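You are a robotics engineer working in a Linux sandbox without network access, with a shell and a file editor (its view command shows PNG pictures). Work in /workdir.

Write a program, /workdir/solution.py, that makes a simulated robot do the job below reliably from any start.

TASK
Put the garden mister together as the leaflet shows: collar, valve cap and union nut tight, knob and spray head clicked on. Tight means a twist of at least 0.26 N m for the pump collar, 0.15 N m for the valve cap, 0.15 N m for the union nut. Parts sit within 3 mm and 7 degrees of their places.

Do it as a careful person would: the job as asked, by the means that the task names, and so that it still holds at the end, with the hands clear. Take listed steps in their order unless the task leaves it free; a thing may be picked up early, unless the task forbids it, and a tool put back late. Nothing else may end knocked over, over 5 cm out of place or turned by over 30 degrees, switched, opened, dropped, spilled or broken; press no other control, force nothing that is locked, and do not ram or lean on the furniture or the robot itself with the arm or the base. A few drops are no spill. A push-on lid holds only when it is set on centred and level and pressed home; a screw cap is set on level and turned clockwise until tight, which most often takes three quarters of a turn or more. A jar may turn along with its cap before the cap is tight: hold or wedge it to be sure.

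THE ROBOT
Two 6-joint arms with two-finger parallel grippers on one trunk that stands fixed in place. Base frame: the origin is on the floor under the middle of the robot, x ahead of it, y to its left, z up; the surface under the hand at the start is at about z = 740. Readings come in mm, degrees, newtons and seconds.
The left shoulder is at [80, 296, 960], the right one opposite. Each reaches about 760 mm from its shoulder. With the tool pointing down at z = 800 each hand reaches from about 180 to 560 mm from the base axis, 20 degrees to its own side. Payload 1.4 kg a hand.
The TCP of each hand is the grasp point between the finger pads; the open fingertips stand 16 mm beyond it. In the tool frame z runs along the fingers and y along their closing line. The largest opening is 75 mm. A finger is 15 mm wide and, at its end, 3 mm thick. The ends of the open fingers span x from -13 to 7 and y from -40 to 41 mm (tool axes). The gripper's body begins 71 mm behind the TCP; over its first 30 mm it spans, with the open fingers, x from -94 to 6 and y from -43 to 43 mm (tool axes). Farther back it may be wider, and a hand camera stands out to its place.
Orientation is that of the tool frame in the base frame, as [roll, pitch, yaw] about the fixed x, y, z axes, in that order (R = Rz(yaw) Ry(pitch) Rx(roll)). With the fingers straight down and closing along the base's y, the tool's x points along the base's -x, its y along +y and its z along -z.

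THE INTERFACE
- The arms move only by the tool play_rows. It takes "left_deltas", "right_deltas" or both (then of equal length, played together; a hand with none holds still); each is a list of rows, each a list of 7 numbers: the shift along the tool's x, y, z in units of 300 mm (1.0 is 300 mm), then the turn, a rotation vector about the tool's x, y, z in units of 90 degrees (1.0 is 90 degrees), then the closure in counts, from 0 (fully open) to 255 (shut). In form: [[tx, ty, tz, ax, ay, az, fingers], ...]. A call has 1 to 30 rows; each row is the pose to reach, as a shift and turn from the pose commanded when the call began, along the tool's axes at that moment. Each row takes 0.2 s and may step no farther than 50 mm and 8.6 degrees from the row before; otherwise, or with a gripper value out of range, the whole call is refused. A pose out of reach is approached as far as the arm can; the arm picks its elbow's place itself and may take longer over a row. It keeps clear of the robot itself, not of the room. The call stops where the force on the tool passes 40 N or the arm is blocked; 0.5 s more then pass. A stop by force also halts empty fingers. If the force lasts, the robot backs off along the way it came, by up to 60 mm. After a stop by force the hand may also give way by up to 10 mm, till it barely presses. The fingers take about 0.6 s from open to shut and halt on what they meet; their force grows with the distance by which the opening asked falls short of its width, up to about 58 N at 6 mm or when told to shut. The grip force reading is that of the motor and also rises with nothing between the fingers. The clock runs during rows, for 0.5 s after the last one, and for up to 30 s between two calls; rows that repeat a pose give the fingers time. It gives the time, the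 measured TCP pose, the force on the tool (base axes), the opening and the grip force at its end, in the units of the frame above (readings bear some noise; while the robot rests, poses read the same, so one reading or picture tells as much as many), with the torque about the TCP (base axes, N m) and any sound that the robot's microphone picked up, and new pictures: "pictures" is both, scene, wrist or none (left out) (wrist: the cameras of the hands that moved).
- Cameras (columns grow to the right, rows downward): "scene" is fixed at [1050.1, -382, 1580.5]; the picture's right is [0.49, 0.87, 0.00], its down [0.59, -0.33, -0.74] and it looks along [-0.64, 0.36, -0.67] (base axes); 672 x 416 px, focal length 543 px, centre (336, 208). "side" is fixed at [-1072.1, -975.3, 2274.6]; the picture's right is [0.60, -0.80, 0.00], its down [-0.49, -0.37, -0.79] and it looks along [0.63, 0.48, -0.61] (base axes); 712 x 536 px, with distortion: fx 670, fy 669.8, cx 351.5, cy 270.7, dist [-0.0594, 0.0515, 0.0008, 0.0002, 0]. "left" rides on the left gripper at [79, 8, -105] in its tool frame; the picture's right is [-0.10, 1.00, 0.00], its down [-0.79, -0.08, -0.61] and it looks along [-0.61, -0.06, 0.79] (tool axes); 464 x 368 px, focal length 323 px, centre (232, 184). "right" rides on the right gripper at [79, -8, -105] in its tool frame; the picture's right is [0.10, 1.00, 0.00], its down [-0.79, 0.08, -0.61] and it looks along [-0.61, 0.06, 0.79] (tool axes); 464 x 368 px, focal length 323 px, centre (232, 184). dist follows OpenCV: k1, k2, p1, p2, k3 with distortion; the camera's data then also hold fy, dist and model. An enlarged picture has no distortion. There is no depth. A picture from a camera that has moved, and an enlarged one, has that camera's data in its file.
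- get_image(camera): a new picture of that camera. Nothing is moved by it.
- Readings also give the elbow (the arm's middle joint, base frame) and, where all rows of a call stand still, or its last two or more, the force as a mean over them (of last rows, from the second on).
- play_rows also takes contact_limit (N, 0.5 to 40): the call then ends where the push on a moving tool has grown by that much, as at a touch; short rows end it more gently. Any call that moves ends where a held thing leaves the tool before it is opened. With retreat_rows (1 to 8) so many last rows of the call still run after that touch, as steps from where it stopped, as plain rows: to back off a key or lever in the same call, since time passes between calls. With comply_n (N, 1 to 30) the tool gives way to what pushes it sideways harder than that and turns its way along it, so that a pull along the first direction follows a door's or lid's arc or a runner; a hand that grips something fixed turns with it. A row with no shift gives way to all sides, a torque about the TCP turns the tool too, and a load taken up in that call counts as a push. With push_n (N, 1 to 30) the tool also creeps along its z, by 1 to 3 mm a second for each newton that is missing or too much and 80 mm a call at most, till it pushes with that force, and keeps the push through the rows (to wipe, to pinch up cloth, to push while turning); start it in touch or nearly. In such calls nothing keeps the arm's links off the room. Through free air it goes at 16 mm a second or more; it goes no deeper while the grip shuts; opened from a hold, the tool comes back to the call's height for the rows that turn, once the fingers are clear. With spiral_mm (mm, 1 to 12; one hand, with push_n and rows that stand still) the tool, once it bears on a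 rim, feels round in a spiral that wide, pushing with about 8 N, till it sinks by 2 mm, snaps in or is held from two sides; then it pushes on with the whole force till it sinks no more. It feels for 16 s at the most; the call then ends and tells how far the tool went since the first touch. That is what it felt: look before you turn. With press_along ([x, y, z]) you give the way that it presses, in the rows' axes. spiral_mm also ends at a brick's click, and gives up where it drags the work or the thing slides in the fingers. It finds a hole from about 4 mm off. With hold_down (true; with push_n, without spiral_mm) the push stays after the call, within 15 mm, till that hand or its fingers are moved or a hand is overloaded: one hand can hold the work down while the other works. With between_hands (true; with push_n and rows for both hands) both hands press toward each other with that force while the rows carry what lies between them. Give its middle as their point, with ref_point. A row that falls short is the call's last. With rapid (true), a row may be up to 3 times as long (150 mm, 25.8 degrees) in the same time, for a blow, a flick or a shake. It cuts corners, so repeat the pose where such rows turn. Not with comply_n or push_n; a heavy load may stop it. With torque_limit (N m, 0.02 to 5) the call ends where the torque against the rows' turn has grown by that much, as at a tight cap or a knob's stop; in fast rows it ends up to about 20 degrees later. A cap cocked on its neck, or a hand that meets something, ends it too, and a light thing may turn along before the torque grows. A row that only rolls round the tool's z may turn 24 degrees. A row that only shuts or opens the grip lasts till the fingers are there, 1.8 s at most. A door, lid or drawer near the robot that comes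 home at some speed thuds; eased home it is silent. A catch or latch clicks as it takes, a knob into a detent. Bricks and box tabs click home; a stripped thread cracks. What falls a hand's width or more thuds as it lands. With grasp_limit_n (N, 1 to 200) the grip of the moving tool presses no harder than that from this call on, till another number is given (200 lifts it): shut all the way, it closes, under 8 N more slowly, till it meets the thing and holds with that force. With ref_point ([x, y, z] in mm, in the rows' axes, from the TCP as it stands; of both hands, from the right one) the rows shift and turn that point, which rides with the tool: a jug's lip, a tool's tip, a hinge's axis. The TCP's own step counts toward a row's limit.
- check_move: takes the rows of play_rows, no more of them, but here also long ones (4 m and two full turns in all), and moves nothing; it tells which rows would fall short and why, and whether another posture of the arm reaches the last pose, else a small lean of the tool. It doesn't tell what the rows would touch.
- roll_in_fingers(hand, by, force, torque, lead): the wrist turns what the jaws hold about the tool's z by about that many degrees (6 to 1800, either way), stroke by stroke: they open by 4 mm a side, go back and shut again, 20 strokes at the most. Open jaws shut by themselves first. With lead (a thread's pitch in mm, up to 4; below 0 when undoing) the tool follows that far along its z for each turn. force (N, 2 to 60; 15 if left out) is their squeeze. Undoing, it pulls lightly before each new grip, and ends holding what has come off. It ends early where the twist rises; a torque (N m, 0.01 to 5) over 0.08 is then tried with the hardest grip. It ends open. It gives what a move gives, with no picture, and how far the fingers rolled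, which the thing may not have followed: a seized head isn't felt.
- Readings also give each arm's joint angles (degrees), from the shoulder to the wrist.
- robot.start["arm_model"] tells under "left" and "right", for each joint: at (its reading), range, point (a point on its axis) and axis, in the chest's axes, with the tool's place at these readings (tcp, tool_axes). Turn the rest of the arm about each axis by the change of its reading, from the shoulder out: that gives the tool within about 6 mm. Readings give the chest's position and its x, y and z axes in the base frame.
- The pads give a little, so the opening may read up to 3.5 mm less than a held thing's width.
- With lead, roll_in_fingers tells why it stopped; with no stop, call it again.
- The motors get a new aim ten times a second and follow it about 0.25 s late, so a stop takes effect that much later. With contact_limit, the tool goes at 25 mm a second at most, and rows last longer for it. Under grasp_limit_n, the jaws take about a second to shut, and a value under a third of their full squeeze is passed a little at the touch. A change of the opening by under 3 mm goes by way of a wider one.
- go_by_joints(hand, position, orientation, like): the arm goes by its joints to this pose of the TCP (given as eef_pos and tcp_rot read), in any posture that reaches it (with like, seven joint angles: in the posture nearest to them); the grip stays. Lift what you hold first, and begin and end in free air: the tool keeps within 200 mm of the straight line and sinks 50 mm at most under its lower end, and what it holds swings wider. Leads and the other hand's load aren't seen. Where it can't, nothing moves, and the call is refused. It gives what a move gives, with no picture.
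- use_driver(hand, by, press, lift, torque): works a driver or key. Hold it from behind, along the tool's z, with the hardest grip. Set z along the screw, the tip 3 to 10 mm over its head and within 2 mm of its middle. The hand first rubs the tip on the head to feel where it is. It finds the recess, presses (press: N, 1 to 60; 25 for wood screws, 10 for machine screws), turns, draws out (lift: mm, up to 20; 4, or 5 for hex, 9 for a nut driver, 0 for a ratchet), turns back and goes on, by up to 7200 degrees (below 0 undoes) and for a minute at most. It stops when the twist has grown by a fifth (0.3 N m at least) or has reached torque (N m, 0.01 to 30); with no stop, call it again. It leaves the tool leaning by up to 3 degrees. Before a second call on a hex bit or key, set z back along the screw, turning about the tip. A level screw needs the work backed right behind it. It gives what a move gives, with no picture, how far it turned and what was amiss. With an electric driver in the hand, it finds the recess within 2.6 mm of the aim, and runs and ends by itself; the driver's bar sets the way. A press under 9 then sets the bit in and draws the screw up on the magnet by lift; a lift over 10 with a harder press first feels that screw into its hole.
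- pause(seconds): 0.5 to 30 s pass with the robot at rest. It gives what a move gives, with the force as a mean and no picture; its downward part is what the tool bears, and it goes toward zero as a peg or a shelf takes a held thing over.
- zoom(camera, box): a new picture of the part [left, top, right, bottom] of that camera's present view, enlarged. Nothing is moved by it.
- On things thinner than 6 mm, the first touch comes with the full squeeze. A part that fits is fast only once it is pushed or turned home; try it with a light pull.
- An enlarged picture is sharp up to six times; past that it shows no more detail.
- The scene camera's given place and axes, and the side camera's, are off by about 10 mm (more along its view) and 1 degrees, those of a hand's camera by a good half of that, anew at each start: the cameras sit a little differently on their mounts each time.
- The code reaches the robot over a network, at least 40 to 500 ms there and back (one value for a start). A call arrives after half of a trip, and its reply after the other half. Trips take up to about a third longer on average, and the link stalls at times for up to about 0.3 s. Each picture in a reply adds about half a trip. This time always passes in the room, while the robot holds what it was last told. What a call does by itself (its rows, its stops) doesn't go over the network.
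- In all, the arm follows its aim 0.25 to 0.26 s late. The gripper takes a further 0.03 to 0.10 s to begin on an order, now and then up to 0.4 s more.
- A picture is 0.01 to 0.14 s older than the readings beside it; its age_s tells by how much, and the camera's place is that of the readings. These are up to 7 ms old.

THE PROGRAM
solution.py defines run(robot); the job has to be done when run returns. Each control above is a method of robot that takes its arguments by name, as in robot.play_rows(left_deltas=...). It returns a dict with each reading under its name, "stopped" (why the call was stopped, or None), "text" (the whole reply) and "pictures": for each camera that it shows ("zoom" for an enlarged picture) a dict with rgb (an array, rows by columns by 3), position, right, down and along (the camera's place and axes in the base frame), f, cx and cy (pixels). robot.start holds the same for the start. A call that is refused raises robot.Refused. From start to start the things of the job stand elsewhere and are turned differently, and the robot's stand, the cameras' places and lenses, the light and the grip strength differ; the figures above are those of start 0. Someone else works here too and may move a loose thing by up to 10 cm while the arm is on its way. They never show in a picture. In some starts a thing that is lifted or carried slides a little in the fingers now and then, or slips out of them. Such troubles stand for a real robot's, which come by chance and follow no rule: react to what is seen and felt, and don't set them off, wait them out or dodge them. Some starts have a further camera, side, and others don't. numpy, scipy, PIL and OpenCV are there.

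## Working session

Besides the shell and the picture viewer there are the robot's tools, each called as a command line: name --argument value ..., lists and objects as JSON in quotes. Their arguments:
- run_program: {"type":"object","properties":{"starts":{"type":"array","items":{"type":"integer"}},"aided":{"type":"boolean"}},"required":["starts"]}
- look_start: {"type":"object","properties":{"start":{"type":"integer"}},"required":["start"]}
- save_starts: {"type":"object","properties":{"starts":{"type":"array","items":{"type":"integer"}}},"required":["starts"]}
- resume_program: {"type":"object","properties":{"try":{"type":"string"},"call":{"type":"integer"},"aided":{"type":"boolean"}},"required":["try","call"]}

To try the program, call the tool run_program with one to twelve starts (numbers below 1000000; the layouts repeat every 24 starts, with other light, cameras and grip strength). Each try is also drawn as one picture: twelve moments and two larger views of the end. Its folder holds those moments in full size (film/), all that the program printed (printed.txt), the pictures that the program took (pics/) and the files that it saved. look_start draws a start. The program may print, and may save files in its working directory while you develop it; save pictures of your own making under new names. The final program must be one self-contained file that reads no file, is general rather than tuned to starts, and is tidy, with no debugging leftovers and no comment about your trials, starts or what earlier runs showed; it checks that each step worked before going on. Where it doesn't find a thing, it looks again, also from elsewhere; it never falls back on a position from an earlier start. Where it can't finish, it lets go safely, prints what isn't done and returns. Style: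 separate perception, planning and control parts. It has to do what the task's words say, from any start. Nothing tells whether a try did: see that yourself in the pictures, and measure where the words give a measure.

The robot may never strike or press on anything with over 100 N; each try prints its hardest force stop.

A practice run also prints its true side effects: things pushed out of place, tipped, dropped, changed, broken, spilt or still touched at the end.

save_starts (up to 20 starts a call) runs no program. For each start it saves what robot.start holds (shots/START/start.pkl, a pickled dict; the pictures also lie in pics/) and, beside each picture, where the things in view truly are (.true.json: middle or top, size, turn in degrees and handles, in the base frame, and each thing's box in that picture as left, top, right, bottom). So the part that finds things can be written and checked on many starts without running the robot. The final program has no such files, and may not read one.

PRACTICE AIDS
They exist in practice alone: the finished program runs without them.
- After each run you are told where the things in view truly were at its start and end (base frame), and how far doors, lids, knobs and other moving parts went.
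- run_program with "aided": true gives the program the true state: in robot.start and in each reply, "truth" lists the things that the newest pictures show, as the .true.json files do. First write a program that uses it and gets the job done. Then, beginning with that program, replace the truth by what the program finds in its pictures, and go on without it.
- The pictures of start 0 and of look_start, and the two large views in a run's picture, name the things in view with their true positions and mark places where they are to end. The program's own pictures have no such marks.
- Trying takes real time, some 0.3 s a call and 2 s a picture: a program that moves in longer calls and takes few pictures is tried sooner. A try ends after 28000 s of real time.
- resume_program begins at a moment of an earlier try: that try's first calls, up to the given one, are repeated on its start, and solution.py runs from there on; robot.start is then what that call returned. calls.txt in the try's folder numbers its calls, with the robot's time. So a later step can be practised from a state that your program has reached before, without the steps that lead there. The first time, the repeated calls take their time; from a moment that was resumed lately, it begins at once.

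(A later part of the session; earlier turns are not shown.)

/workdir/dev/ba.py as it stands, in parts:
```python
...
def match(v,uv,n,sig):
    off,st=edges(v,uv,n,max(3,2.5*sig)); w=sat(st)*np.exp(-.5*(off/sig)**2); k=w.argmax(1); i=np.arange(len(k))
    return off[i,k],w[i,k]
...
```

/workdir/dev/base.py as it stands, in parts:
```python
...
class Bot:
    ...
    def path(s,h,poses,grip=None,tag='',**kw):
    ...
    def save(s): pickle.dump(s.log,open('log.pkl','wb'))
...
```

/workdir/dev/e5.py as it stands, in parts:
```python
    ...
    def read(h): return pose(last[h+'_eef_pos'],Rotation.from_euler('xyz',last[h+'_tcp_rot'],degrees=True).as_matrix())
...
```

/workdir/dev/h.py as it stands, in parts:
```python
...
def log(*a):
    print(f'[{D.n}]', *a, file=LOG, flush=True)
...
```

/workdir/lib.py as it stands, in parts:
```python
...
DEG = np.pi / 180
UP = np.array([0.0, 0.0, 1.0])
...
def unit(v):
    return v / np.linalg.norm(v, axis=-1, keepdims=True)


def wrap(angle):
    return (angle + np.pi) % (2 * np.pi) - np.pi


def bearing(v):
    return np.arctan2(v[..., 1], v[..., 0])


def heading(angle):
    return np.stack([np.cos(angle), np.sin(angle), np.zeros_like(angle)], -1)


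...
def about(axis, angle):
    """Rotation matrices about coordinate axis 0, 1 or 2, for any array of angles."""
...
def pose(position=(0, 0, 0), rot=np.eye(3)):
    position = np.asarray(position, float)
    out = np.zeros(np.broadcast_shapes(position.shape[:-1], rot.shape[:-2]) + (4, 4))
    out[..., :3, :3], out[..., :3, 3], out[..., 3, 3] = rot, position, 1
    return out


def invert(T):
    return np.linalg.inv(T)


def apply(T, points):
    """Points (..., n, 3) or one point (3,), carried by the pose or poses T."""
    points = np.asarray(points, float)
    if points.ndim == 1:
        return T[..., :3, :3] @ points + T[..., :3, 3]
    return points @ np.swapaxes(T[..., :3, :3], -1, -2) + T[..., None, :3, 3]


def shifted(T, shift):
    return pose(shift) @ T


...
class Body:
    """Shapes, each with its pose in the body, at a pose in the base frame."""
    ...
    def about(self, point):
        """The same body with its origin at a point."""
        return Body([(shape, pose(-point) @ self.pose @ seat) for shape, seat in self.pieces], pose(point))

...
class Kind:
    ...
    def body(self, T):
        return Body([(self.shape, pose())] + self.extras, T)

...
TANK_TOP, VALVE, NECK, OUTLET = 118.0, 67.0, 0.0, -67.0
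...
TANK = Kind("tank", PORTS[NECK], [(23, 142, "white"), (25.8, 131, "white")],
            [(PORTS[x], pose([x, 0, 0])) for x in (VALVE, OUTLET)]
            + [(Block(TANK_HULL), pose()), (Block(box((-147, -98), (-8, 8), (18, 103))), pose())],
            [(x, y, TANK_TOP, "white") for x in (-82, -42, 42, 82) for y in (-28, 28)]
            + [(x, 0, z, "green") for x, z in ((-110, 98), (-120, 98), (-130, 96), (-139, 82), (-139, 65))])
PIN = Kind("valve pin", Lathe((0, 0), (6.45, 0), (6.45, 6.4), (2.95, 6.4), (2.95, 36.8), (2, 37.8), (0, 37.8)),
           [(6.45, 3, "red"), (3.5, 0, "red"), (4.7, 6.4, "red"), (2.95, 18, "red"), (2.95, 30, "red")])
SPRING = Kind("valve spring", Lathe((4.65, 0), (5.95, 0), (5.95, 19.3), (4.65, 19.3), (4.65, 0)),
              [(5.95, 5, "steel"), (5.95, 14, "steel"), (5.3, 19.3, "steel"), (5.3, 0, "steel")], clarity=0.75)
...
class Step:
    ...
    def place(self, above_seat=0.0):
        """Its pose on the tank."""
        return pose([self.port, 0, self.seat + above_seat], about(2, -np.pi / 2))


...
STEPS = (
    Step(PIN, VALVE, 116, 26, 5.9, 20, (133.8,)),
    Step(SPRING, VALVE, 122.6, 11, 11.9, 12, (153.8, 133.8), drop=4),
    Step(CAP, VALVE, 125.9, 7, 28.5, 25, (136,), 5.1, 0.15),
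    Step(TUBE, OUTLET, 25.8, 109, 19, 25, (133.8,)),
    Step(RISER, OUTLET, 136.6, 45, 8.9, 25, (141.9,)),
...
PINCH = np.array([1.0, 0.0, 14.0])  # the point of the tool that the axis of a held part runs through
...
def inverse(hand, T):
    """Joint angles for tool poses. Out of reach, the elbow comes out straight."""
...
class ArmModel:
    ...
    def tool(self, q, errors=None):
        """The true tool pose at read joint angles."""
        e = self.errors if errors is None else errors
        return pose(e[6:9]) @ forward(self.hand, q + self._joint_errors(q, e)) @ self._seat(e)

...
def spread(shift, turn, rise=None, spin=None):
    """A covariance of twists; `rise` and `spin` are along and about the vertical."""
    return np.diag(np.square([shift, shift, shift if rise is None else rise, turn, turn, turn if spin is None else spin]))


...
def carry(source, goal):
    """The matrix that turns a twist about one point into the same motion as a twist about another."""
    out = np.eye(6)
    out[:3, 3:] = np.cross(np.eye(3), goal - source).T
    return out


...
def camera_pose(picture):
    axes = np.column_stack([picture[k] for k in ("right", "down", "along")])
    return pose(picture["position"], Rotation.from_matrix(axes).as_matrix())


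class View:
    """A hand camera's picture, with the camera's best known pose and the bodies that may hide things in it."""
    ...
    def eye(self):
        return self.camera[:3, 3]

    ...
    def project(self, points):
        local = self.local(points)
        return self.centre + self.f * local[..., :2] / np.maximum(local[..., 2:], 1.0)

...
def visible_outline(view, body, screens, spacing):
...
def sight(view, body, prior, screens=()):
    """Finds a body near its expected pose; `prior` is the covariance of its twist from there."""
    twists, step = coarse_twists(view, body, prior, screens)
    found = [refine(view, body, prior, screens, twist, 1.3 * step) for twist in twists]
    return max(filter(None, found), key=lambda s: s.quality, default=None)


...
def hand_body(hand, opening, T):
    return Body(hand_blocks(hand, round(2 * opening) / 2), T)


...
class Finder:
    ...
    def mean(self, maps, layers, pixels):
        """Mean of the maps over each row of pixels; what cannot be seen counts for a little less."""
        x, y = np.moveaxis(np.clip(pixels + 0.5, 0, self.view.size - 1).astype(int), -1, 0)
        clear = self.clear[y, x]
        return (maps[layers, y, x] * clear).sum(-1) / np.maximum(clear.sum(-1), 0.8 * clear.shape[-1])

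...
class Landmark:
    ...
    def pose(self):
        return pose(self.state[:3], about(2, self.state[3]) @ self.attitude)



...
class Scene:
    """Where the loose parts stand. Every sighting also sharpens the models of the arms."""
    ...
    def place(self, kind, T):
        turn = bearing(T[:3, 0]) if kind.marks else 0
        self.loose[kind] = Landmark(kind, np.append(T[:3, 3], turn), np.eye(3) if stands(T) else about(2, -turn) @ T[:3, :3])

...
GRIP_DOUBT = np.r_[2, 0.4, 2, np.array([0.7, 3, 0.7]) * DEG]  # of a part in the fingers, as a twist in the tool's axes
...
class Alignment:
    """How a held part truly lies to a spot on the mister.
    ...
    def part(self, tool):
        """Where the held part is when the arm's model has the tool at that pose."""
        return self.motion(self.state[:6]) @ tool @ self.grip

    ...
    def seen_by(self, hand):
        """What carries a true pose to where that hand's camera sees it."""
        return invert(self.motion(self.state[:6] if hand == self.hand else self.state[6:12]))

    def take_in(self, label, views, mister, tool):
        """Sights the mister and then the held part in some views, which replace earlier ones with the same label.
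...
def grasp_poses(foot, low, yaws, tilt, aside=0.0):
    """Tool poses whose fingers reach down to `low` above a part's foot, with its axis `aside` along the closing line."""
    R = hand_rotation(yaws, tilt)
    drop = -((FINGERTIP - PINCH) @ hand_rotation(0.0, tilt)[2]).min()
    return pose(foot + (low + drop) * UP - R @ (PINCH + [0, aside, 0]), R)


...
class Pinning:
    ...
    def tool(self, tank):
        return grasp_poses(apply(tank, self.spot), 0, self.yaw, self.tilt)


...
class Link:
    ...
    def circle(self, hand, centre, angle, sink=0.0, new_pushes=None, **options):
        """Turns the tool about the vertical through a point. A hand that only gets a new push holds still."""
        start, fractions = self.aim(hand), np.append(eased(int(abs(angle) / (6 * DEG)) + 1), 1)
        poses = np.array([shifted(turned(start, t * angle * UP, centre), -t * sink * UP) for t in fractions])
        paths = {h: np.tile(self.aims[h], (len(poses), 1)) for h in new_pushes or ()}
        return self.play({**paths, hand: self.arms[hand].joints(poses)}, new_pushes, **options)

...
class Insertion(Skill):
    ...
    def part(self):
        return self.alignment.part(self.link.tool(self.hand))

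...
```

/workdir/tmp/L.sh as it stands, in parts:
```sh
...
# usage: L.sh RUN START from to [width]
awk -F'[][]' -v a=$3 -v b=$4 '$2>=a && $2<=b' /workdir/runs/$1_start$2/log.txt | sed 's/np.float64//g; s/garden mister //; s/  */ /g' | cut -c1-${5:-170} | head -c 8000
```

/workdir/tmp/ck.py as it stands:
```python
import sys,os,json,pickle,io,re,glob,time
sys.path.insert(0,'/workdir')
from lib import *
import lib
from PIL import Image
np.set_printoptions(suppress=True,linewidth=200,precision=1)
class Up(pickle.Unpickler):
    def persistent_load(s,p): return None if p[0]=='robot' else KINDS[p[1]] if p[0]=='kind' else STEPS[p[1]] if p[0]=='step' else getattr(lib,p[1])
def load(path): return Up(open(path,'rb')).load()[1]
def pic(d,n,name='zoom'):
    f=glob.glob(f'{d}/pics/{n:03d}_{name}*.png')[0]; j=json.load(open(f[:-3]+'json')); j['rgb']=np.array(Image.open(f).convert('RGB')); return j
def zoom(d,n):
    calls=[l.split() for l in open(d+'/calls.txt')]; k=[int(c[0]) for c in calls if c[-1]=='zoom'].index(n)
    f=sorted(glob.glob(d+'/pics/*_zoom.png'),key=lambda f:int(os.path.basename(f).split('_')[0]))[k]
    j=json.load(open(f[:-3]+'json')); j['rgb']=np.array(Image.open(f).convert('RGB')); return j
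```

```bash
cd /workdir; cat src/g_room.py; grep -n "JOINT_LOW\s*=\|JOINT_HIGH\s*=\|JOINT_LOW," -A1 src/c_arm.py | head
```

```text
# ======================================================================================
# Planning: clearance and routes
# ======================================================================================

LINK_RADIUS = 45.0
TRUNK = np.concatenate([box([x], np.arange(-450, 451, 15), np.arange(low, high, 15)) for x, low, high in
                        ((162, TABLE_Z, 905), (125, 905, 1020))])
SOCKETS = ((100, 70, 10, 31), (10, 70, 10, 11), (-20, -46, 13, 11))  # x, y, radius and height, on the tray of the dip tube


class Solids:
    """A hand, with what it holds, as convex pieces in the tool frame. The fingertips may come closest to things."""

    def __init__(self, hand, opening, load=None):
        pieces = hand_pieces(hand, opening)
        margins = [0, 0, 2, 2] + [5] * (len(pieces) - 4)
        if load is not None:
            pieces, margins = pieces + [load], margins + [0]
        blocks = [Block(piece, margin) for piece, margin in zip(pieces, margins)]
        self.hand, self.corners = hand, np.concatenate(pieces)
        self.drops = np.repeat(margins, [len(piece) for piece in pieces]) + np.where(np.arange(len(self.corners)) < 16, -30, 0)
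        self.planes = np.concatenate([block.planes for block in blocks])
        self.starts = np.cumsum([0] + [len(block.planes) for block in blocks[:-1]])
        self.bounds = self.corners.min(0) - 40, self.corners.max(0) + 40

    def lowest(self, T):
        """How low the hand reaches at tool poses, leaving its fingertips aside."""
        return (apply(T, self.corners)[..., 2] - self.drops).min(-1)

    def fingertips(self, T):
        return apply(T, self.corners[:16])[..., 2].min(-1)

    def gap(self, points):
        points = points[((points > self.bounds[0]) & (points < self.bounds[1])).all(1)]
        if not len(points):
            return np.inf
        return np.maximum.reduceat(points @ self.planes[:, :3].T + self.planes[:, 3], self.starts, axis=1).min()


solids_of = lru_cache(maxsize=100)(Solids)


def load_corners(kind, grip):
    """Corners of a prism around a held part, in the tool frame."""
    ring = 1.08 * kind.radius * heading(np.arange(8) * np.pi / 4)
    return apply(grip, np.concatenate([ring, ring + kind.height * UP, [m[:3] for m in kind.marks] or ring]))


@lru_cache(maxsize=None)
def hand_cloud(hand, opening):
    pieces = hand_pieces(hand, opening)
    return np.concatenate(pieces + [thinned(np.concatenate([Block(piece).surface(10) for piece in pieces]), 14)])


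def arm_cloud(arm, q, opening):
    """Points all over an arm and its hand."""
    bones = skeleton(arm.hand, q)
    balls = np.concatenate([np.linspace(a, b, 8) for a, b in zip(bones[:-1], bones[1:])])
    around = LINK_RADIUS * unit(box(*[(-1, 1e-3, 1)] * 3))
    return np.concatenate([(balls[:, None] + around).reshape(-1, 3), apply(arm.tool(q), hand_cloud(arm.hand, round(opening)))])


def furniture_cloud(scene):
    points = [TRUNK]
    outline = box((-0.5, 0.5), (-0.5, 0.5), (0,))[[0, 1, 3, 2, 0]]
    for tray in scene.trays:
        for inset, z in ((0, TRAY_RIM_Z), (8, TRAY_RIM_Z), (0, TRAY_Z + 3), (8, TRAY_Z + 3)):
            corners = outline * np.append(TRAY_SIZE - inset, 0) + (z - TABLE_Z) * UP
            points += [apply(tray, np.linspace(a, b, 80)) for a, b in zip(corners[:-1], corners[1:])]
    if scene.leaflet is not None:
        points.append(apply(scene.leaflet, thinned(LEAFLET.surface(8), 12)))
    for x, y, radius, height in SOCKETS:
        points.append(apply(scene.socket_tray, Lathe((radius, 0), (radius, height), (4, height)).surface(5) + [x, y, 4]))
    return np.concatenate(points)


class Room:
    """What an arm has to keep clear of: the table, the things on it, and points of the other arm."""

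    def __init__(self, scene, without=(), other_arm=np.zeros((0, 3)), arm_margin=None):
        parts = [apply(T, kind.cloud) for kind, T in scene.poses().items() if kind not in without]
        self.scene, self.arms, self.other_arm, self.arm_margin = scene, scene.arms, other_arm, arm_margin or scene.arm_margin
        self.points = np.concatenate([furniture_cloud(scene)] + parts)
        self.tall = self.points[(self.points[:, 2] > 800) & (self.points[:, 0] > 170)][::3]

    def clearance(self, solids, joints):
        """The least gap, up to 30 mm, at each of some joint angles."""
        joints = np.atleast_2d(joints)
        poses, gaps = self.arms[solids.hand].tool(joints), []
        for T, bones in zip(poses, skeleton(solids.hand, joints)):
            local, gap = invert(T), solids.lowest(T) - TRAY_Z
            for points, tall, margin in ((self.points, self.tall, 0), (self.other_arm, self.other_arm, self.arm_margin)):
                gap = min(gap, solids.gap(apply(local, points)) - margin)
                for a, b in zip(bones[1:-1], bones[2:]) if len(tall) else ():
                    nearest = a + np.clip((tall - a) @ (b - a) / ((b - a) @ (b - a)), 0, 1)[:, None] * (b - a)
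                    gap = min(gap, np.sqrt(((tall - nearest) ** 2).sum(1).min()) - LINK_RADIUS - margin)
            gaps.append(min(gap, 30))
        return np.array(gaps)


def stance(hand, azimuth, reach, height, turn=0, tilt=15):
    """A tool pose given about the arm's base, in degrees that count towards the arm's own side."""
    side = outward(hand) * DEG
    position = arm_base(hand) * [1, 1, 0] + reach * heading(azimuth * side) + height * UP
    return pose(position, hand_rotation((azimuth + turn) * side, tilt * DEG))


def parked(hand):
    return inverse(hand, stance(hand, 35, 280, 1040))


def plan_route(room, solids, start, goal, loaded):
    """Stops on a way by the joints. The gap it keeps grows with the distance from either end.

    A load is carried over the table and no higher than need be.
    """
    arm = room.arms[solids.hand]
    ends, end_gaps = arm.tool(np.array([start, goal]))[:, :3, 3], room.clearance(solids, [start, goal])

    def free(stops):
        for a, b in zip(stops[:-1], stops[1:]):
            joints = np.linspace(a, b, int(abs(b - a).max() / (1.5 * DEG)) + 2)
            away = np.linalg.norm(arm.tool(joints)[:, None, :3, 3] - ends, axis=-1)
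            needed = np.minimum((np.minimum(end_gaps, 8) + 0.15 * away).min(1), 18) - 1.5
            if any((room.clearance(solids, joints[k::4]) < needed[k::4]).any() for k in range(min(4, len(joints)))):
                return False
        return True

    def raised(q, fraction):
        return q + fraction * (inverse(solids.hand, stance(solids.hand, 0, 300, 1090)) - q) * [0, 1, 1, 1, 1, 0]

    def lifted(q, height):
        T = shifted(arm.tool(q), height * UP)
        return [arm.joints(T)] if height and arm.slack(T, stretch=True) > 0 else []

    def detour(stops):
        joints = np.concatenate([np.linspace(a, b, 10) for a, b in zip([start, *stops], [*stops, goal])])
        points = arm.tool(joints)[:, :3, 3]
        return (np.linalg.norm(np.diff(joints, axis=0), axis=1).sum() / DEG + points[:, 2].max()
                + 5 * np.maximum(room.scene.overhang(points) + 20, 0).max())

    rng, climb = np.random.default_rng(0), ends[1, 2] - ends[0, 2]
    routes = [[]] + [lifted(start, max(climb, 0) + a) + lifted(goal, max(-climb, 0) + b)
                     for a, b in ((0, 0), (40, 0), (0, 40), (40, 40), (90, 90))]
    routes += [[raised(start, a), raised(goal, b)] for a, b in sorted(
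        ((a, b) for a in (0, 0.2, 0.4, 0.7, 1) for b in (0, 0.2, 0.4, 0.7, 1) if a + b), key=sum)]
    routes += [[np.clip(raised(q, rng.random()) + rng.normal(0, 12 * DEG, 6), JOINT_LOW + 0.1, JOINT_HIGH - 0.1)
                for q in (start, goal)] for _ in range(80)]
    if loaded:
        routes += [[np.clip(raised(start + t * (goal - start), 0.4 * rng.random()) + rng.normal(0, 9 * DEG, 6), JOINT_LOW + 0.1,
                            JOINT_HIGH - 0.1) for t in (0.2, 0.8)] for _ in range(120)]
        routes.sort(key=detour)
    for stops in routes:
        if free([start, *stops, goal]):
            return [*stops, goal]
    raise Trouble("there is no free way for the arm")


8:JOINT_LOW = np.array([-100, -70, 35, -86, -75, -114]) * DEG
9:JOINT_HIGH = np.array([100, 112, 168, 86, 75, 114]) * DEG
10-STRETCH = np.array([0, 0, 9, 0, 0, 0]) * DEG  # a straighter elbow upsets the force reading, so it is kept for far parts
```

```bash
cd /workdir; cp -r src tmp/src_ctx9; cd tmp; cat > t41.py <<'EOF'
from ck import *
def views_for(d,job,calls,hands,width):
    L=job.link; pics=[zoom(d,n) for n in calls]
    J={h:inverse(h,camera_pose(p)@invert(L.given_mount[h])) for h,p in zip(hands,pics)}
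    tools={h:L.arms[h].tool(J[h]) for h in hands}
    bodies=[hand_body(h,w,tools[h]) for h,w in zip(hands,(width,3))]
    return [View(p,h,J[h],tools[h]@L.arms[h].mount,bodies) for h,p in zip(hands,pics)],tools[hands[0]]
def cases():
    for d in sorted(glob.glob('/workdir/runs/03[2-9]_*')):
        if not os.path.exists(d+'/ck_pin.pkl'): continue
        on=False; seen=set(); out=[]
        for l in open(d+'/log.txt'):
            if '===== valve spring' in l: on=True
            if on and ('DONE' in l or '===== valve cap' in l): break
            m=on and re.match(r'\[(\d+)\]  align (\S+) (left|right) .*(left|right)',l)
            if m and int(m[1]) not in seen: seen.add(int(m[1])); out.append((int(m[1]),m[2],(m[3],m[4])))
        if out: yield d,out
if __name__=='__main__':
    C=[]
    for d,out in cases():
        try: job=load(d+'/ck_pin.pkl')
        except Exception as e: print(d,'skip',e); continue
        for n,label,hands in [o for o in out if o[1]=='None'][:2]:
            try: v,tool=views_for(d,job,(n-1,n),hands,11.5)
            except Exception as e: print(d,n,e); continue
            C.append((d,n,hands,[(x.picture,x.hand,x.joints,x.camera,[b.pose for b in x.screens]) for x in v],tool,job.scene.tank))
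    pickle.dump(C,open('spring_cases.pkl','wb')); print(len(C),[(c[0][14:],c[1]) for c in C])
EOF
python3 t41.py
```

```text
4 [('036_start1', 97), ('036_start2', 91), ('036_start5', 101), ('036_start5', 126)]
```

```bash
cd /workdir; ls -d runs/03[2-6]*; for r in 035_start3 033_start6 032_start3; do ls runs/$r/*.pkl | head -3 | tr '\n' ' '; grep -A12 "===== valve spring" runs/$r/log.txt | grep align | head -3 | cut -c1-100; done
```

```text
runs/032_start0
runs/032_start1
runs/032_start10
runs/032_start6
runs/033_start1
runs/033_start10
runs/033_start6
runs/033_start7
runs/034_start0
runs/035_start1
runs/035_start10
runs/035_start3
runs/035_start5
runs/036_start1
runs/036_start2
runs/036_start3
runs/036_start5
runs/035_start3/ck_cap.pkl runs/035_start3/ck_fail_barrel.pkl runs/035_start3/ck_head.pkl [119]  align None right 0.44/0.6 none [0. 0. 0. 0. 0. 0.] [-1.4  2.  -2.8 -0.   0.2 -0.9] [0. 0. 0. 
[120]  align None left 0.53/0.6 0.66/0.6 [ 0.4  2.6 -1.9  0.4  0.1  0.4] [-1.4  2.  -2.8 -0.   0.2 -
[123]  align 900.2 right 0.46/0.3 0.56/0.1 [ 0.1  3.6 -0.3  0.4  0.1  0.4] [-0.7  3.3 -4.8 -0.2  0.3
runs/033_start6/ck_barrel.pkl runs/033_start6/ck_bush.pkl runs/033_start6/ck_cap.pkl [103]  align None left 0.53/0.5 0.59/0.3 [-0.4 -0.5 -0.  -0.   0.  -0. ] [ 0.5  2.2 -2.5  0.3 -0.2  
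[104]  align None right 0.59/0.8 0.58/0.7 [-1.6 -1.3 -1.8 -0.   0.3 -0. ] [ 0.5  0.8 -3.4  0.2 -0.3 
[109]  align 898.8 left 0.56/0.3 0.41/0.3 [-1.6 -1.3 -1.6 -0.1  0.3  0. ] [ 0.7  0.6 -3.6  0.2 -0.2 ls: cannot access 'runs/032_start3/*.pkl': No such file or directory
grep: runs/032_start3/log.txt: No such file or directory
```

```bash
cd /workdir/tmp; python3 - <<'EOF'
s=open('t41.py').read()
s=s.replace("""            if m and int(m[1]) not in seen""","""            o=on and not m and re.match(r'\\[(\\d+)\\]  align (None) (left|right) ',l)
            if o:
                if prev and prev[0]==int(o[1])-1: out.append((int(o[1]),'None',(o[3],prev[1]),True))
                prev=(int(o[1]),o[3])
            if m and int(m[1]) not in seen""").replace("on=False; seen","prev=None; on=False; seen").replace("(m[3],m[4])))","(m[3],m[4]),False))")
s=s.replace("for n,label,hands in","for n,label,hands,rev in").replace("(n-1,n),hands","(n,n-1) if rev else (n-1,n),hands")
open('t41.py','w').write(s)
EOF
python3 t41.py
cat > t42.py <<'EOF'
from ck import *
import lib
C=pickle.load(open('spring_cases.pkl','rb'))
class Coil(Lathe):
    def __init__(s,R,r,h,pitch,span,ridge,z0=0.):
        super().__init__((r,z0),(R,z0),(R,h),(r,h),(r,z0)); s.pitch,s.span,s.ridge,s.h=pitch,span,ridge,h
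    def edges(s,eye,step):
        a=np.linspace(-s.span,s.span,int(np.clip(2*s.span*6/step/s.thin,5,30))); out=heading(bearing(eye)+a); along=unit(6*heading(bearing(eye)+a+np.pi/2)+s.pitch/2/np.pi*UP)
        return super().edges(eye,step)+[(s.ridge*out+(z+s.pitch*a[:,None]/2/np.pi)*UP,along) for z in s.h/2+s.pitch*np.arange(-2.5,3)]
    thin=1
def run(shape,show=None):
    SPRING.shape=shape; rows=[]; ims=[]
    for d,n,hands,V,tool,tank in C:
        views=[View(p,h,j,c,[hand_body(hh,w,T) for hh,w,T in zip(hands,(11.5,3),B)]) for p,h,j,c,B in V]
        sc=Scene(); sc.place(TANK,tank) if False else None
        mister=Body(TANK.body(pose()).pieces+[(PIN.shape,STEPS[0].place())],tank)
        tilt=np.arccos(-tool[2,2]); G=grasp_poses(np.zeros(3),11,bearing(tool[:3,:3]@np.array([0,1,0]))-np.pi/2,tilt)
        cand=[grasp_poses(np.zeros(3),11,y,tilt) for y in np.arange(0,360)*DEG]; G=min(cand,key=lambda g:np.linalg.norm(g[:3,:3]-tool[:3,:3]))
        grip=invert(G); spot=apply(tank,[VALVE,0,153.8]); ray=tool[:3,:3].T@unit(apply(tool@grip,SPRING.centre)-views[0].eye); res=[]; own=[]; q=[]
        for off in (-4,0,4):
            g=shifted(grip,off*ray)
            T=tool@g; lever=carry(apply(tool,PINCH),T[:3,3])@np.kron(np.eye(2),tool[:3,:3]); prior=lever@np.diag(np.square(GRIP_DOUBT))@lever.T
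            A=Alignment(hands[0],spot,SPRING,g,False); f=A.take_in(None,views,mister,tool); q.append(f[:,1])
            res.append((apply(A.grip,SPRING.centre)-apply(grip,SPRING.centre))@ray)
            if off==0: own=A
        if show:
            for v in views:
                b=Body(SPRING.body(own.part(tool)).pieces,own.seen_by(v.hand)@own.part(tool)); im=np.ascontiguousarray(cv2.resize(v.picture['rgb'],None,fx=2,fy=2,interpolation=cv2.INTER_CUBIC))
                u=v.project(visible_outline(v,b,[],3)[0])*2+.5
                for p in u: cv2.circle(im,tuple(int(x) for x in np.round(p)),1,(255,0,255),-1)
                c=np.clip(u.mean(0).astype(int),90,[838,646]); ims.append(im[c[1]-90:c[1]+90,c[0]-90:c[0]+90][::-1,::-1])
        rows.append((res,np.array(q)))
        if show: print(d[14:],n,np.array(res),np.round(q,2).T.tolist())
    R=np.array([r for r,_ in rows]); Q=np.array([q for _,q in rows])
    print(f'spread {np.ptp(R,axis=1).mean():.2f} max {np.ptp(R,axis=1).max():.1f} mean {R.mean():.1f} sd {R.mean(1).std():.1f} own q {Q[...,0][Q[...,0]>0].mean():.2f} miss {(Q[...,0]<=0).mean():.2f} helper q {Q[...,1][Q[...,1]>0].mean():.2f} miss {(Q[...,1]<=0).mean():.2f}',flush=True)
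    if show:
        ims+=[np.zeros_like(ims[0])]*(-len(ims)%8); Image.fromarray(np.vstack([np.hstack(ims[i:i+8]) for i in range(0,len(ims),8)])).save(show)
if __name__=='__main__':
    run(SPRING.shape,'v0.png'); run(Coil(5.85,4.65,19.3,2.83,70*DEG,6.15),'v.png')
EOF
rm -f v.png; OMP_NUM_THREADS=1 python3 t42.py
```

```text
036_start1 97 [-7.5 -5.2  4.5] [[0.63, 0.63, 0.67], [0.66, 0.71, -1.0]]
036_start2 91 [-2.2 -1.   1. ] [[0.57, 0.51, 0.48], [0.81, 0.47, 0.73]]
036_start5 101 [-3.6 -2.   3.7] [[0.52, 0.53, 0.59], [0.58, 0.48, 0.47]]
036_start5 126 [-2.7 -2.8  4.7] [[0.53, 0.53, 0.56], [0.56, 0.48, 0.45]]
spread 7.53 max 12.1 mean -1.1 sd 1.0 own q 0.56 miss 0.00 helper q 0.58 miss 0.08
036_start1 97 [-6.3 -5.2  6.6] [[0.62, 0.62, 0.52], [0.63, 0.6, -1.0]]
036_start2 91 [-2.6 -0.1  1.2] [[0.58, 0.55, 0.55], [0.65, 0.59, 0.57]]
036_start5 101 [-4.4 -2.3  0.6] [[0.52, 0.51, 0.52], [0.52, 0.53, 0.44]]
036_start5 126 [-3.  -2.   1.3] [[0.5, 0.51, 0.51], [0.65, 0.56, 0.59]]
spread 6.50 max 12.9 mean -1.4 sd 0.6 own q 0.54 miss 0.00 helper q 0.58 miss 0.08Traceback (most recent call last):
  File "/workdir/tmp/t41.py", line 30, in <module>
    C.append((d,n,hands,[(x.picture,x.hand,x.joints,x.camera,[b.pose for b in x.screens]) for x in v],tool,job.scene.tank))
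                                                                                                           ^^^^^^^^^^^^^^
  File "/workdir/lib.py", line 1065, in tank
    return self.loose[TANK].pose
           ^^^^^^^^^^
AttributeError: 'Scene' object has no attribute 'loose'. Did you mean: 'lose'?
```

View /workdir/tmp/v.png

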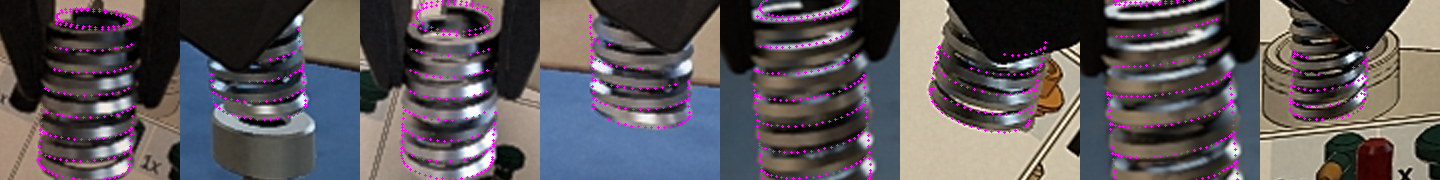

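```bash
cd /workdir/tmp; python3 - <<'EOF'
s=open('t41.py').read()
s=s.replace("tool,job.scene.tank))","tool,tank_of(job.scene)))").replace("def cases","""def tank_of(sc):
    if 'loose' in sc.__dict__: return sc.tank
    for v in sc.__dict__.values():
        if isinstance(v,dict) and TANK in v: return getattr(v[TANK],'pose',v[TANK])
def cases""")
open('t41.py','w').write(s)
EOF
python3 t41.py; cat > t43.py <<'EOF'
from t42 import *
old=SPRING.shape; ct=lib.coarse_twists
for cnt in (3,10):
    lib.coarse_twists=lambda *a: ct(*a,count=cnt)
    for sh in (old,Coil(5.85,4.65,19.3,2.83,70*DEG,6.15)):
        t=time.time(); run(sh); print(cnt,time.time()-t)
EOF
OMP_NUM_THREADS=1 python3 t43.py
```

```text
16 [('032_start0', 136), ('032_start1', 110), ('032_start10', 108), ('032_start6', 100), ('033_start1', 94), ('033_start10', 120), ('033_start6', 104), ('033_start7', 92), ('035_start1', 103), ('035_start3', 120), ('035_start5', 150), ('035_start5', 226), ('036_start1', 97), ('036_start2', 91), ('036_start5', 101), ('036_start5', 126)]Traceback (most recent call last):
  File "/workdir/tmp/t43.py", line 6, in <module>
    t=time.time(); run(sh); print(cnt,time.time()-t)
                   ~~~^^^^
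  File "/workdir/tmp/t42.py", line 19, in run
    grip=invert(G); spot=apply(tank,[VALVE,0,153.8]); ray=tool[:3,:3].T@unit(apply(tool@grip,SPRING.centre)-views[0].eye); res=[]; own=[]; q=[]
                         ~~~~~^^^^^^^^^^^^^^^^^^^^^^
  File "/workdir/lib.py", line 84, in apply
    return T[..., :3, :3] @ points + T[..., :3, 3]
           ~^^^^^^^^^^^^^
TypeError: 'Landmark' object is not subscriptable
```

```bash
cd /workdir/tmp; python3 - <<'EOF'
from ck import *
C=pickle.load(open('spring_cases.pkl','rb'))
out=[]
for c in C:
    t=c[-1]
    if not isinstance(t,np.ndarray):
        t=[v for v in t.__dict__.values() if isinstance(v,np.ndarray) and v.shape==(4,4)][0]
    out.append(c[:-1]+(t,))
pickle.dump(out,open('spring_cases.pkl','wb'))
EOF
OMP_NUM_THREADS=1 python3 t43.py
```

```text
Traceback (most recent call last):
  File "<stdin>", line 7, in <module>
IndexError: list index out of range
Traceback (most recent call last):
  File "/workdir/tmp/t43.py", line 6, in <module>
    t=time.time(); run(sh); print(cnt,time.time()-t)
                   ~~~^^^^
  File "/workdir/tmp/t42.py", line 19, in run
    grip=invert(G); spot=apply(tank,[VALVE,0,153.8]); ray=tool[:3,:3].T@unit(apply(tool@grip,SPRING.centre)-views[0].eye); res=[]; own=[]; q=[]
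                         ~~~~~^^^^^^^^^^^^^^^^^^^^^^
  File "/workdir/lib.py", line 84, in apply
    return T[..., :3, :3] @ points + T[..., :3, 3]
           ~^^^^^^^^^^^^^
TypeError: 'Landmark' object is not subscriptable
```

```bash
cd /workdir/tmp; python3 - <<'EOF'
from ck import *
C=pickle.load(open('spring_cases.pkl','rb'))
out=[]
for c in C:
    t=c[-1]
    if not isinstance(t,np.ndarray):
        b=[v for v in t.__dict__.values() if hasattr(v,'pose')]; t=b[0].pose
    out.append(c[:-1]+(t,))
pickle.dump(out,open('spring_cases.pkl','wb'))
EOF
OMP_NUM_THREADS=1 python3 t43.py
```

```text
Traceback (most recent call last):
  File "<stdin>", line 7, in <module>
IndexError: list index out of range
Traceback (most recent call last):
  File "/workdir/tmp/t43.py", line 6, in <module>
    t=time.time(); run(sh); print(cnt,time.time()-t)
                   ~~~^^^^
  File "/workdir/tmp/t42.py", line 19, in run
    grip=invert(G); spot=apply(tank,[VALVE,0,153.8]); ray=tool[:3,:3].T@unit(apply(tool@grip,SPRING.centre)-views[0].eye); res=[]; own=[]; q=[]
                         ~~~~~^^^^^^^^^^^^^^^^^^^^^^
  File "/workdir/lib.py", line 84, in apply
    return T[..., :3, :3] @ points + T[..., :3, 3]
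           ~^^^^^^^^^^^^^
TypeError: 'Landmark' object is not subscriptable
```

```bash
cd /workdir/tmp; python3 - <<'EOF'
from ck import *
C=pickle.load(open('spring_cases.pkl','rb'))
out=[]
for c in C:
    t=c[-1]
    if not isinstance(t,np.ndarray):
        try: t=t.pose
        except Exception as e: print(c[0],list(t.__dict__)); continue
    out.append(c[:-1]+(t,))
pickle.dump(out,open('spring_cases.pkl','wb')); print(len(out))
EOF
OMP_NUM_THREADS=1 python3 t43.py
```

```text
/workdir/runs/032_start0 ['kind', 'state']
/workdir/runs/032_start1 ['kind', 'state']
/workdir/runs/032_start10 ['kind', 'state']
/workdir/runs/032_start6 ['kind', 'state']
/workdir/runs/033_start1 ['kind', 'state']
/workdir/runs/033_start10 ['kind', 'state']
/workdir/runs/033_start6 ['kind', 'state']
/workdir/runs/033_start7 ['kind', 'state']
8
spread 7.62 max 12.1 mean -1.0 sd 0.8 own q 0.59 miss 0.00 helper q 0.60 miss 0.33
3 11.269788026809692
spread 6.35 max 12.9 mean -1.4 sd 0.8 own q 0.56 miss 0.00 helper q 0.57 miss 0.25
3 13.738062381744385
spread 6.30 max 12.1 mean -1.1 sd 1.2 own q 0.61 miss 0.00 helper q 0.59 miss 0.25
10 33.56645393371582
spread 6.77 max 12.1 mean -1.4 sd 1.0 own q 0.57 miss 0.00 helper q 0.57 miss 0.21
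10 36.626487255096436
```

```bash
cd /workdir/tmp; cat > t44.py <<'EOF'
from ck import *
import lib
C=pickle.load(open('spring_cases.pkl','rb'))
class Helix(Lathe):
    """A coil of round wire. It hides things as a tube would."""
    def __init__(s,radius=5.25,wire=0.8,pitch=2.83,turns=7,z0=0.,front=115*DEG):
        super().__init__((radius-wire,0),(radius+wire-.1,0),(radius+wire-.1,19.3),(radius-wire,19.3),(radius-wire,0))
        s.R,s.wire,s.pitch,s.turns,s.z0,s.front=radius,wire,pitch,turns,z0,front
        s.core=s.line(np.linspace(0,turns*2*np.pi,turns*48))
    def line(s,a): return s.R*heading(a)+(s.z0+s.pitch*a[:,None]/2/np.pi)*UP
    def blocks(s,eye,points,margin=0.25):
        d=unit(eye-points); along=d@s.core.T-(d*points).sum(1)[:,None]
        gap2=(s.core**2).sum(1)+(points**2).sum(1)[:,None]-2*points@s.core.T-along**2
        return ((along>0.6)&(gap2<(s.wire-0.1)**2)).any(1)
    def edges(s,eye,step):
        a=np.arange(0,s.turns*2*np.pi,np.clip(step/s.R,0.2,0.6)); a=a[(abs(wrap(a-bearing(eye)))<s.front)|(a>(s.turns-1)*2*np.pi)]
        c=s.line(a); t=unit(s.line(a+.01)-c); n=unit(np.cross(t,eye-c))
        out=[]
        for side in (-1,1):
            c2=s.line(a+.01); t2=unit(s.line(a+.02)-c2); n2=unit(np.cross(t2,eye-c2))
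            out.append((c+side*s.wire*n,unit(c2+side*s.wire*n2-c-side*s.wire*n)))
        return out
def setup(c):
    d,n,hands,V,tool,tank=c
    views=[View(p,h,j,c,[hand_body(hh,w,T) for hh,w,T in zip(hands,(11.5,3),B)]) for p,h,j,c,B in V]
    mister=Body(TANK.body(pose()).pieces+[(PIN.shape,STEPS[0].place())],tank); tilt=np.arccos(-tool[2,2])
    G=min([grasp_poses(np.zeros(3),11,y,tilt) for y in np.arange(0,360)*DEG],key=lambda g:np.linalg.norm(g[:3,:3]-tool[:3,:3]))
    return views,mister,tool,invert(G),apply(tank,[VALVE,0,153.8]),hands
def draw(v,b,z=3,w=110):
    im=np.ascontiguousarray(cv2.resize(v.picture['rgb'],None,fx=z,fy=z,interpolation=cv2.INTER_CUBIC)); u=v.project(visible_outline(v,b,[],3)[0])*z+(z-1)/2
    for p in u: cv2.circle(im,tuple(int(x) for x in np.round(p)),1,(255,0,255),-1)
    c=np.clip(u.mean(0).astype(int),w,[464*z-w,368*z-w]); return im[c[1]-w:c[1]+w,c[0]-w:c[0]+w][::-1,::-1]
if __name__=='__main__':
    ims=[]; H=Helix()
    for c in C:
        views,mister,tool,grip,spot,hands=setup(c); A=Alignment(hands[0],spot,SPRING,grip,False); A.take_in(None,views,mister,tool)
        for v in views:
            T=A.seen_by(v.hand)@tool@grip if v is views[0] else A.seen_by(v.hand)@A.part(tool)
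            S=[]
            for ph in np.arange(4)*np.pi/2:
                s=sight(v,Body([(H,pose())],T@pose(rot=about(2,ph))),spread(2.5,1.5*DEG,2,1e-3)); S.append(s)
            o=sight(v,SPRING.body(T),spread(2.5,1.5*DEG,2,1e-3)); side=unit(np.cross(UP,T[:3,3]-v.eye))
            print(c[0][14:],c[1],v.hand,'f',round(v.f),'old',o and (round(o.quality,2),round((o.pose[:3,3]-T[:3,3])@side,1)),[(round(s.quality,2),round((s.pose[:3,3]-T[:3,3])@side,1)) for s in S if s])
            s=max(filter(None,S),key=lambda s:s.quality,default=None)
            ims.append(draw(v,Body([(H,pose())],s.pose if s else T),2 if v is views[0] else 3,150))
    Image.fromarray(np.vstack([np.hstack(ims[i:i+4]) for i in range(0,len(ims),4)])).save('v.png')
EOF
rm v.png; OMP_NUM_THREADS=1 python3 t44.py | sed 's/np.float64//g'
```

```text
035_start1 103 right f 568 old ((0.59), (1.2)) [((0.64), (1.1)), ((0.6), (1.1)), ((0.57), (1.1)), ((0.62), (1.1))]
035_start1 103 left f 731 old ((0.65), (0.0)) [((0.56), (0.0)), ((0.63), (0.0)), ((0.56), (0.0)), ((0.65), (0.1))]
035_start3 120 left f 629 old ((0.59), (1.7)) [((0.48), (1.8)), ((0.49), (1.0)), ((0.52), (1.0)), ((0.51), (1.3))]
035_start3 120 right f 800 old None [((0.52), (0.1)), ((0.57), (0.3)), ((0.55), (-0.3)), ((0.54), (0.1))]
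035_start5 150 left f 629 old ((0.65), (-0.7)) [((0.54), (-0.8)), ((0.52), (-0.8)), ((0.53), (-1.1)), ((0.54), (-1.1))]
035_start5 150 right f 742 old ((0.37), (-1.3)) [((0.28), (5.0)), ((0.28), (5.5)), ((0.27), (3.9)), ((0.28), (3.5))]
035_start5 226 left f 940 old ((0.54), (-0.5)) [((0.43), (-2.7)), ((0.41), (-2.6)), ((0.4), (-0.9)), ((0.43), (-2.4))]
035_start5 226 right f 764 old ((0.44), (-1.8)) [((0.4), (-3.8)), ((0.41), (-3.5)), ((0.44), (-2.1)), ((0.39), (-3.2))]
036_start1 97 right f 564 old ((0.68), (2.0)) [((0.51), (1.9)), ((0.51), (1.9)), ((0.51), (1.8)), ((0.51), (1.8))]
036_start1 97 left f 981 old ((0.73), (-0.1)) [((0.71), (0.0)), ((0.63), (-0.0)), ((0.66), (0.0)), ((0.71), (-0.1))]
036_start2 91 right f 575 old ((0.49), (2.7)) [((0.54), (2.8)), ((0.55), (2.8)), ((0.57), (2.9)), ((0.57), (2.9))]
036_start2 91 left f 978 old ((0.6), (-0.0)) [((0.53), (-0.6)), ((0.58), (0.0)), ((0.53), (0.2)), ((0.53), (-1.0))]
036_start5 101 left f 717 old ((0.52), (0.4)) [((0.46), (0.4)), ((0.47), (0.2)), ((0.46), (1.2)), ((0.48), (0.5))]
036_start5 101 right f 1064 old ((0.51), (-0.0)) [((0.51), (0.2)), ((0.52), (0.2)), ((0.52), (0.1)), ((0.51), (0.1))]
036_start5 126 left f 802 old ((0.53), (-0.8)) [((0.48), (-0.9)), ((0.48), (-0.4)), ((0.46), (-0.8)), ((0.49), (-0.9))]
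036_start5 126 right f 769 old ((0.6), (-2.2)) [((0.59), (-2.0)), ((0.59), (-2.0)), ((0.6), (-2.0)), ((0.61), (-2.0))]
```

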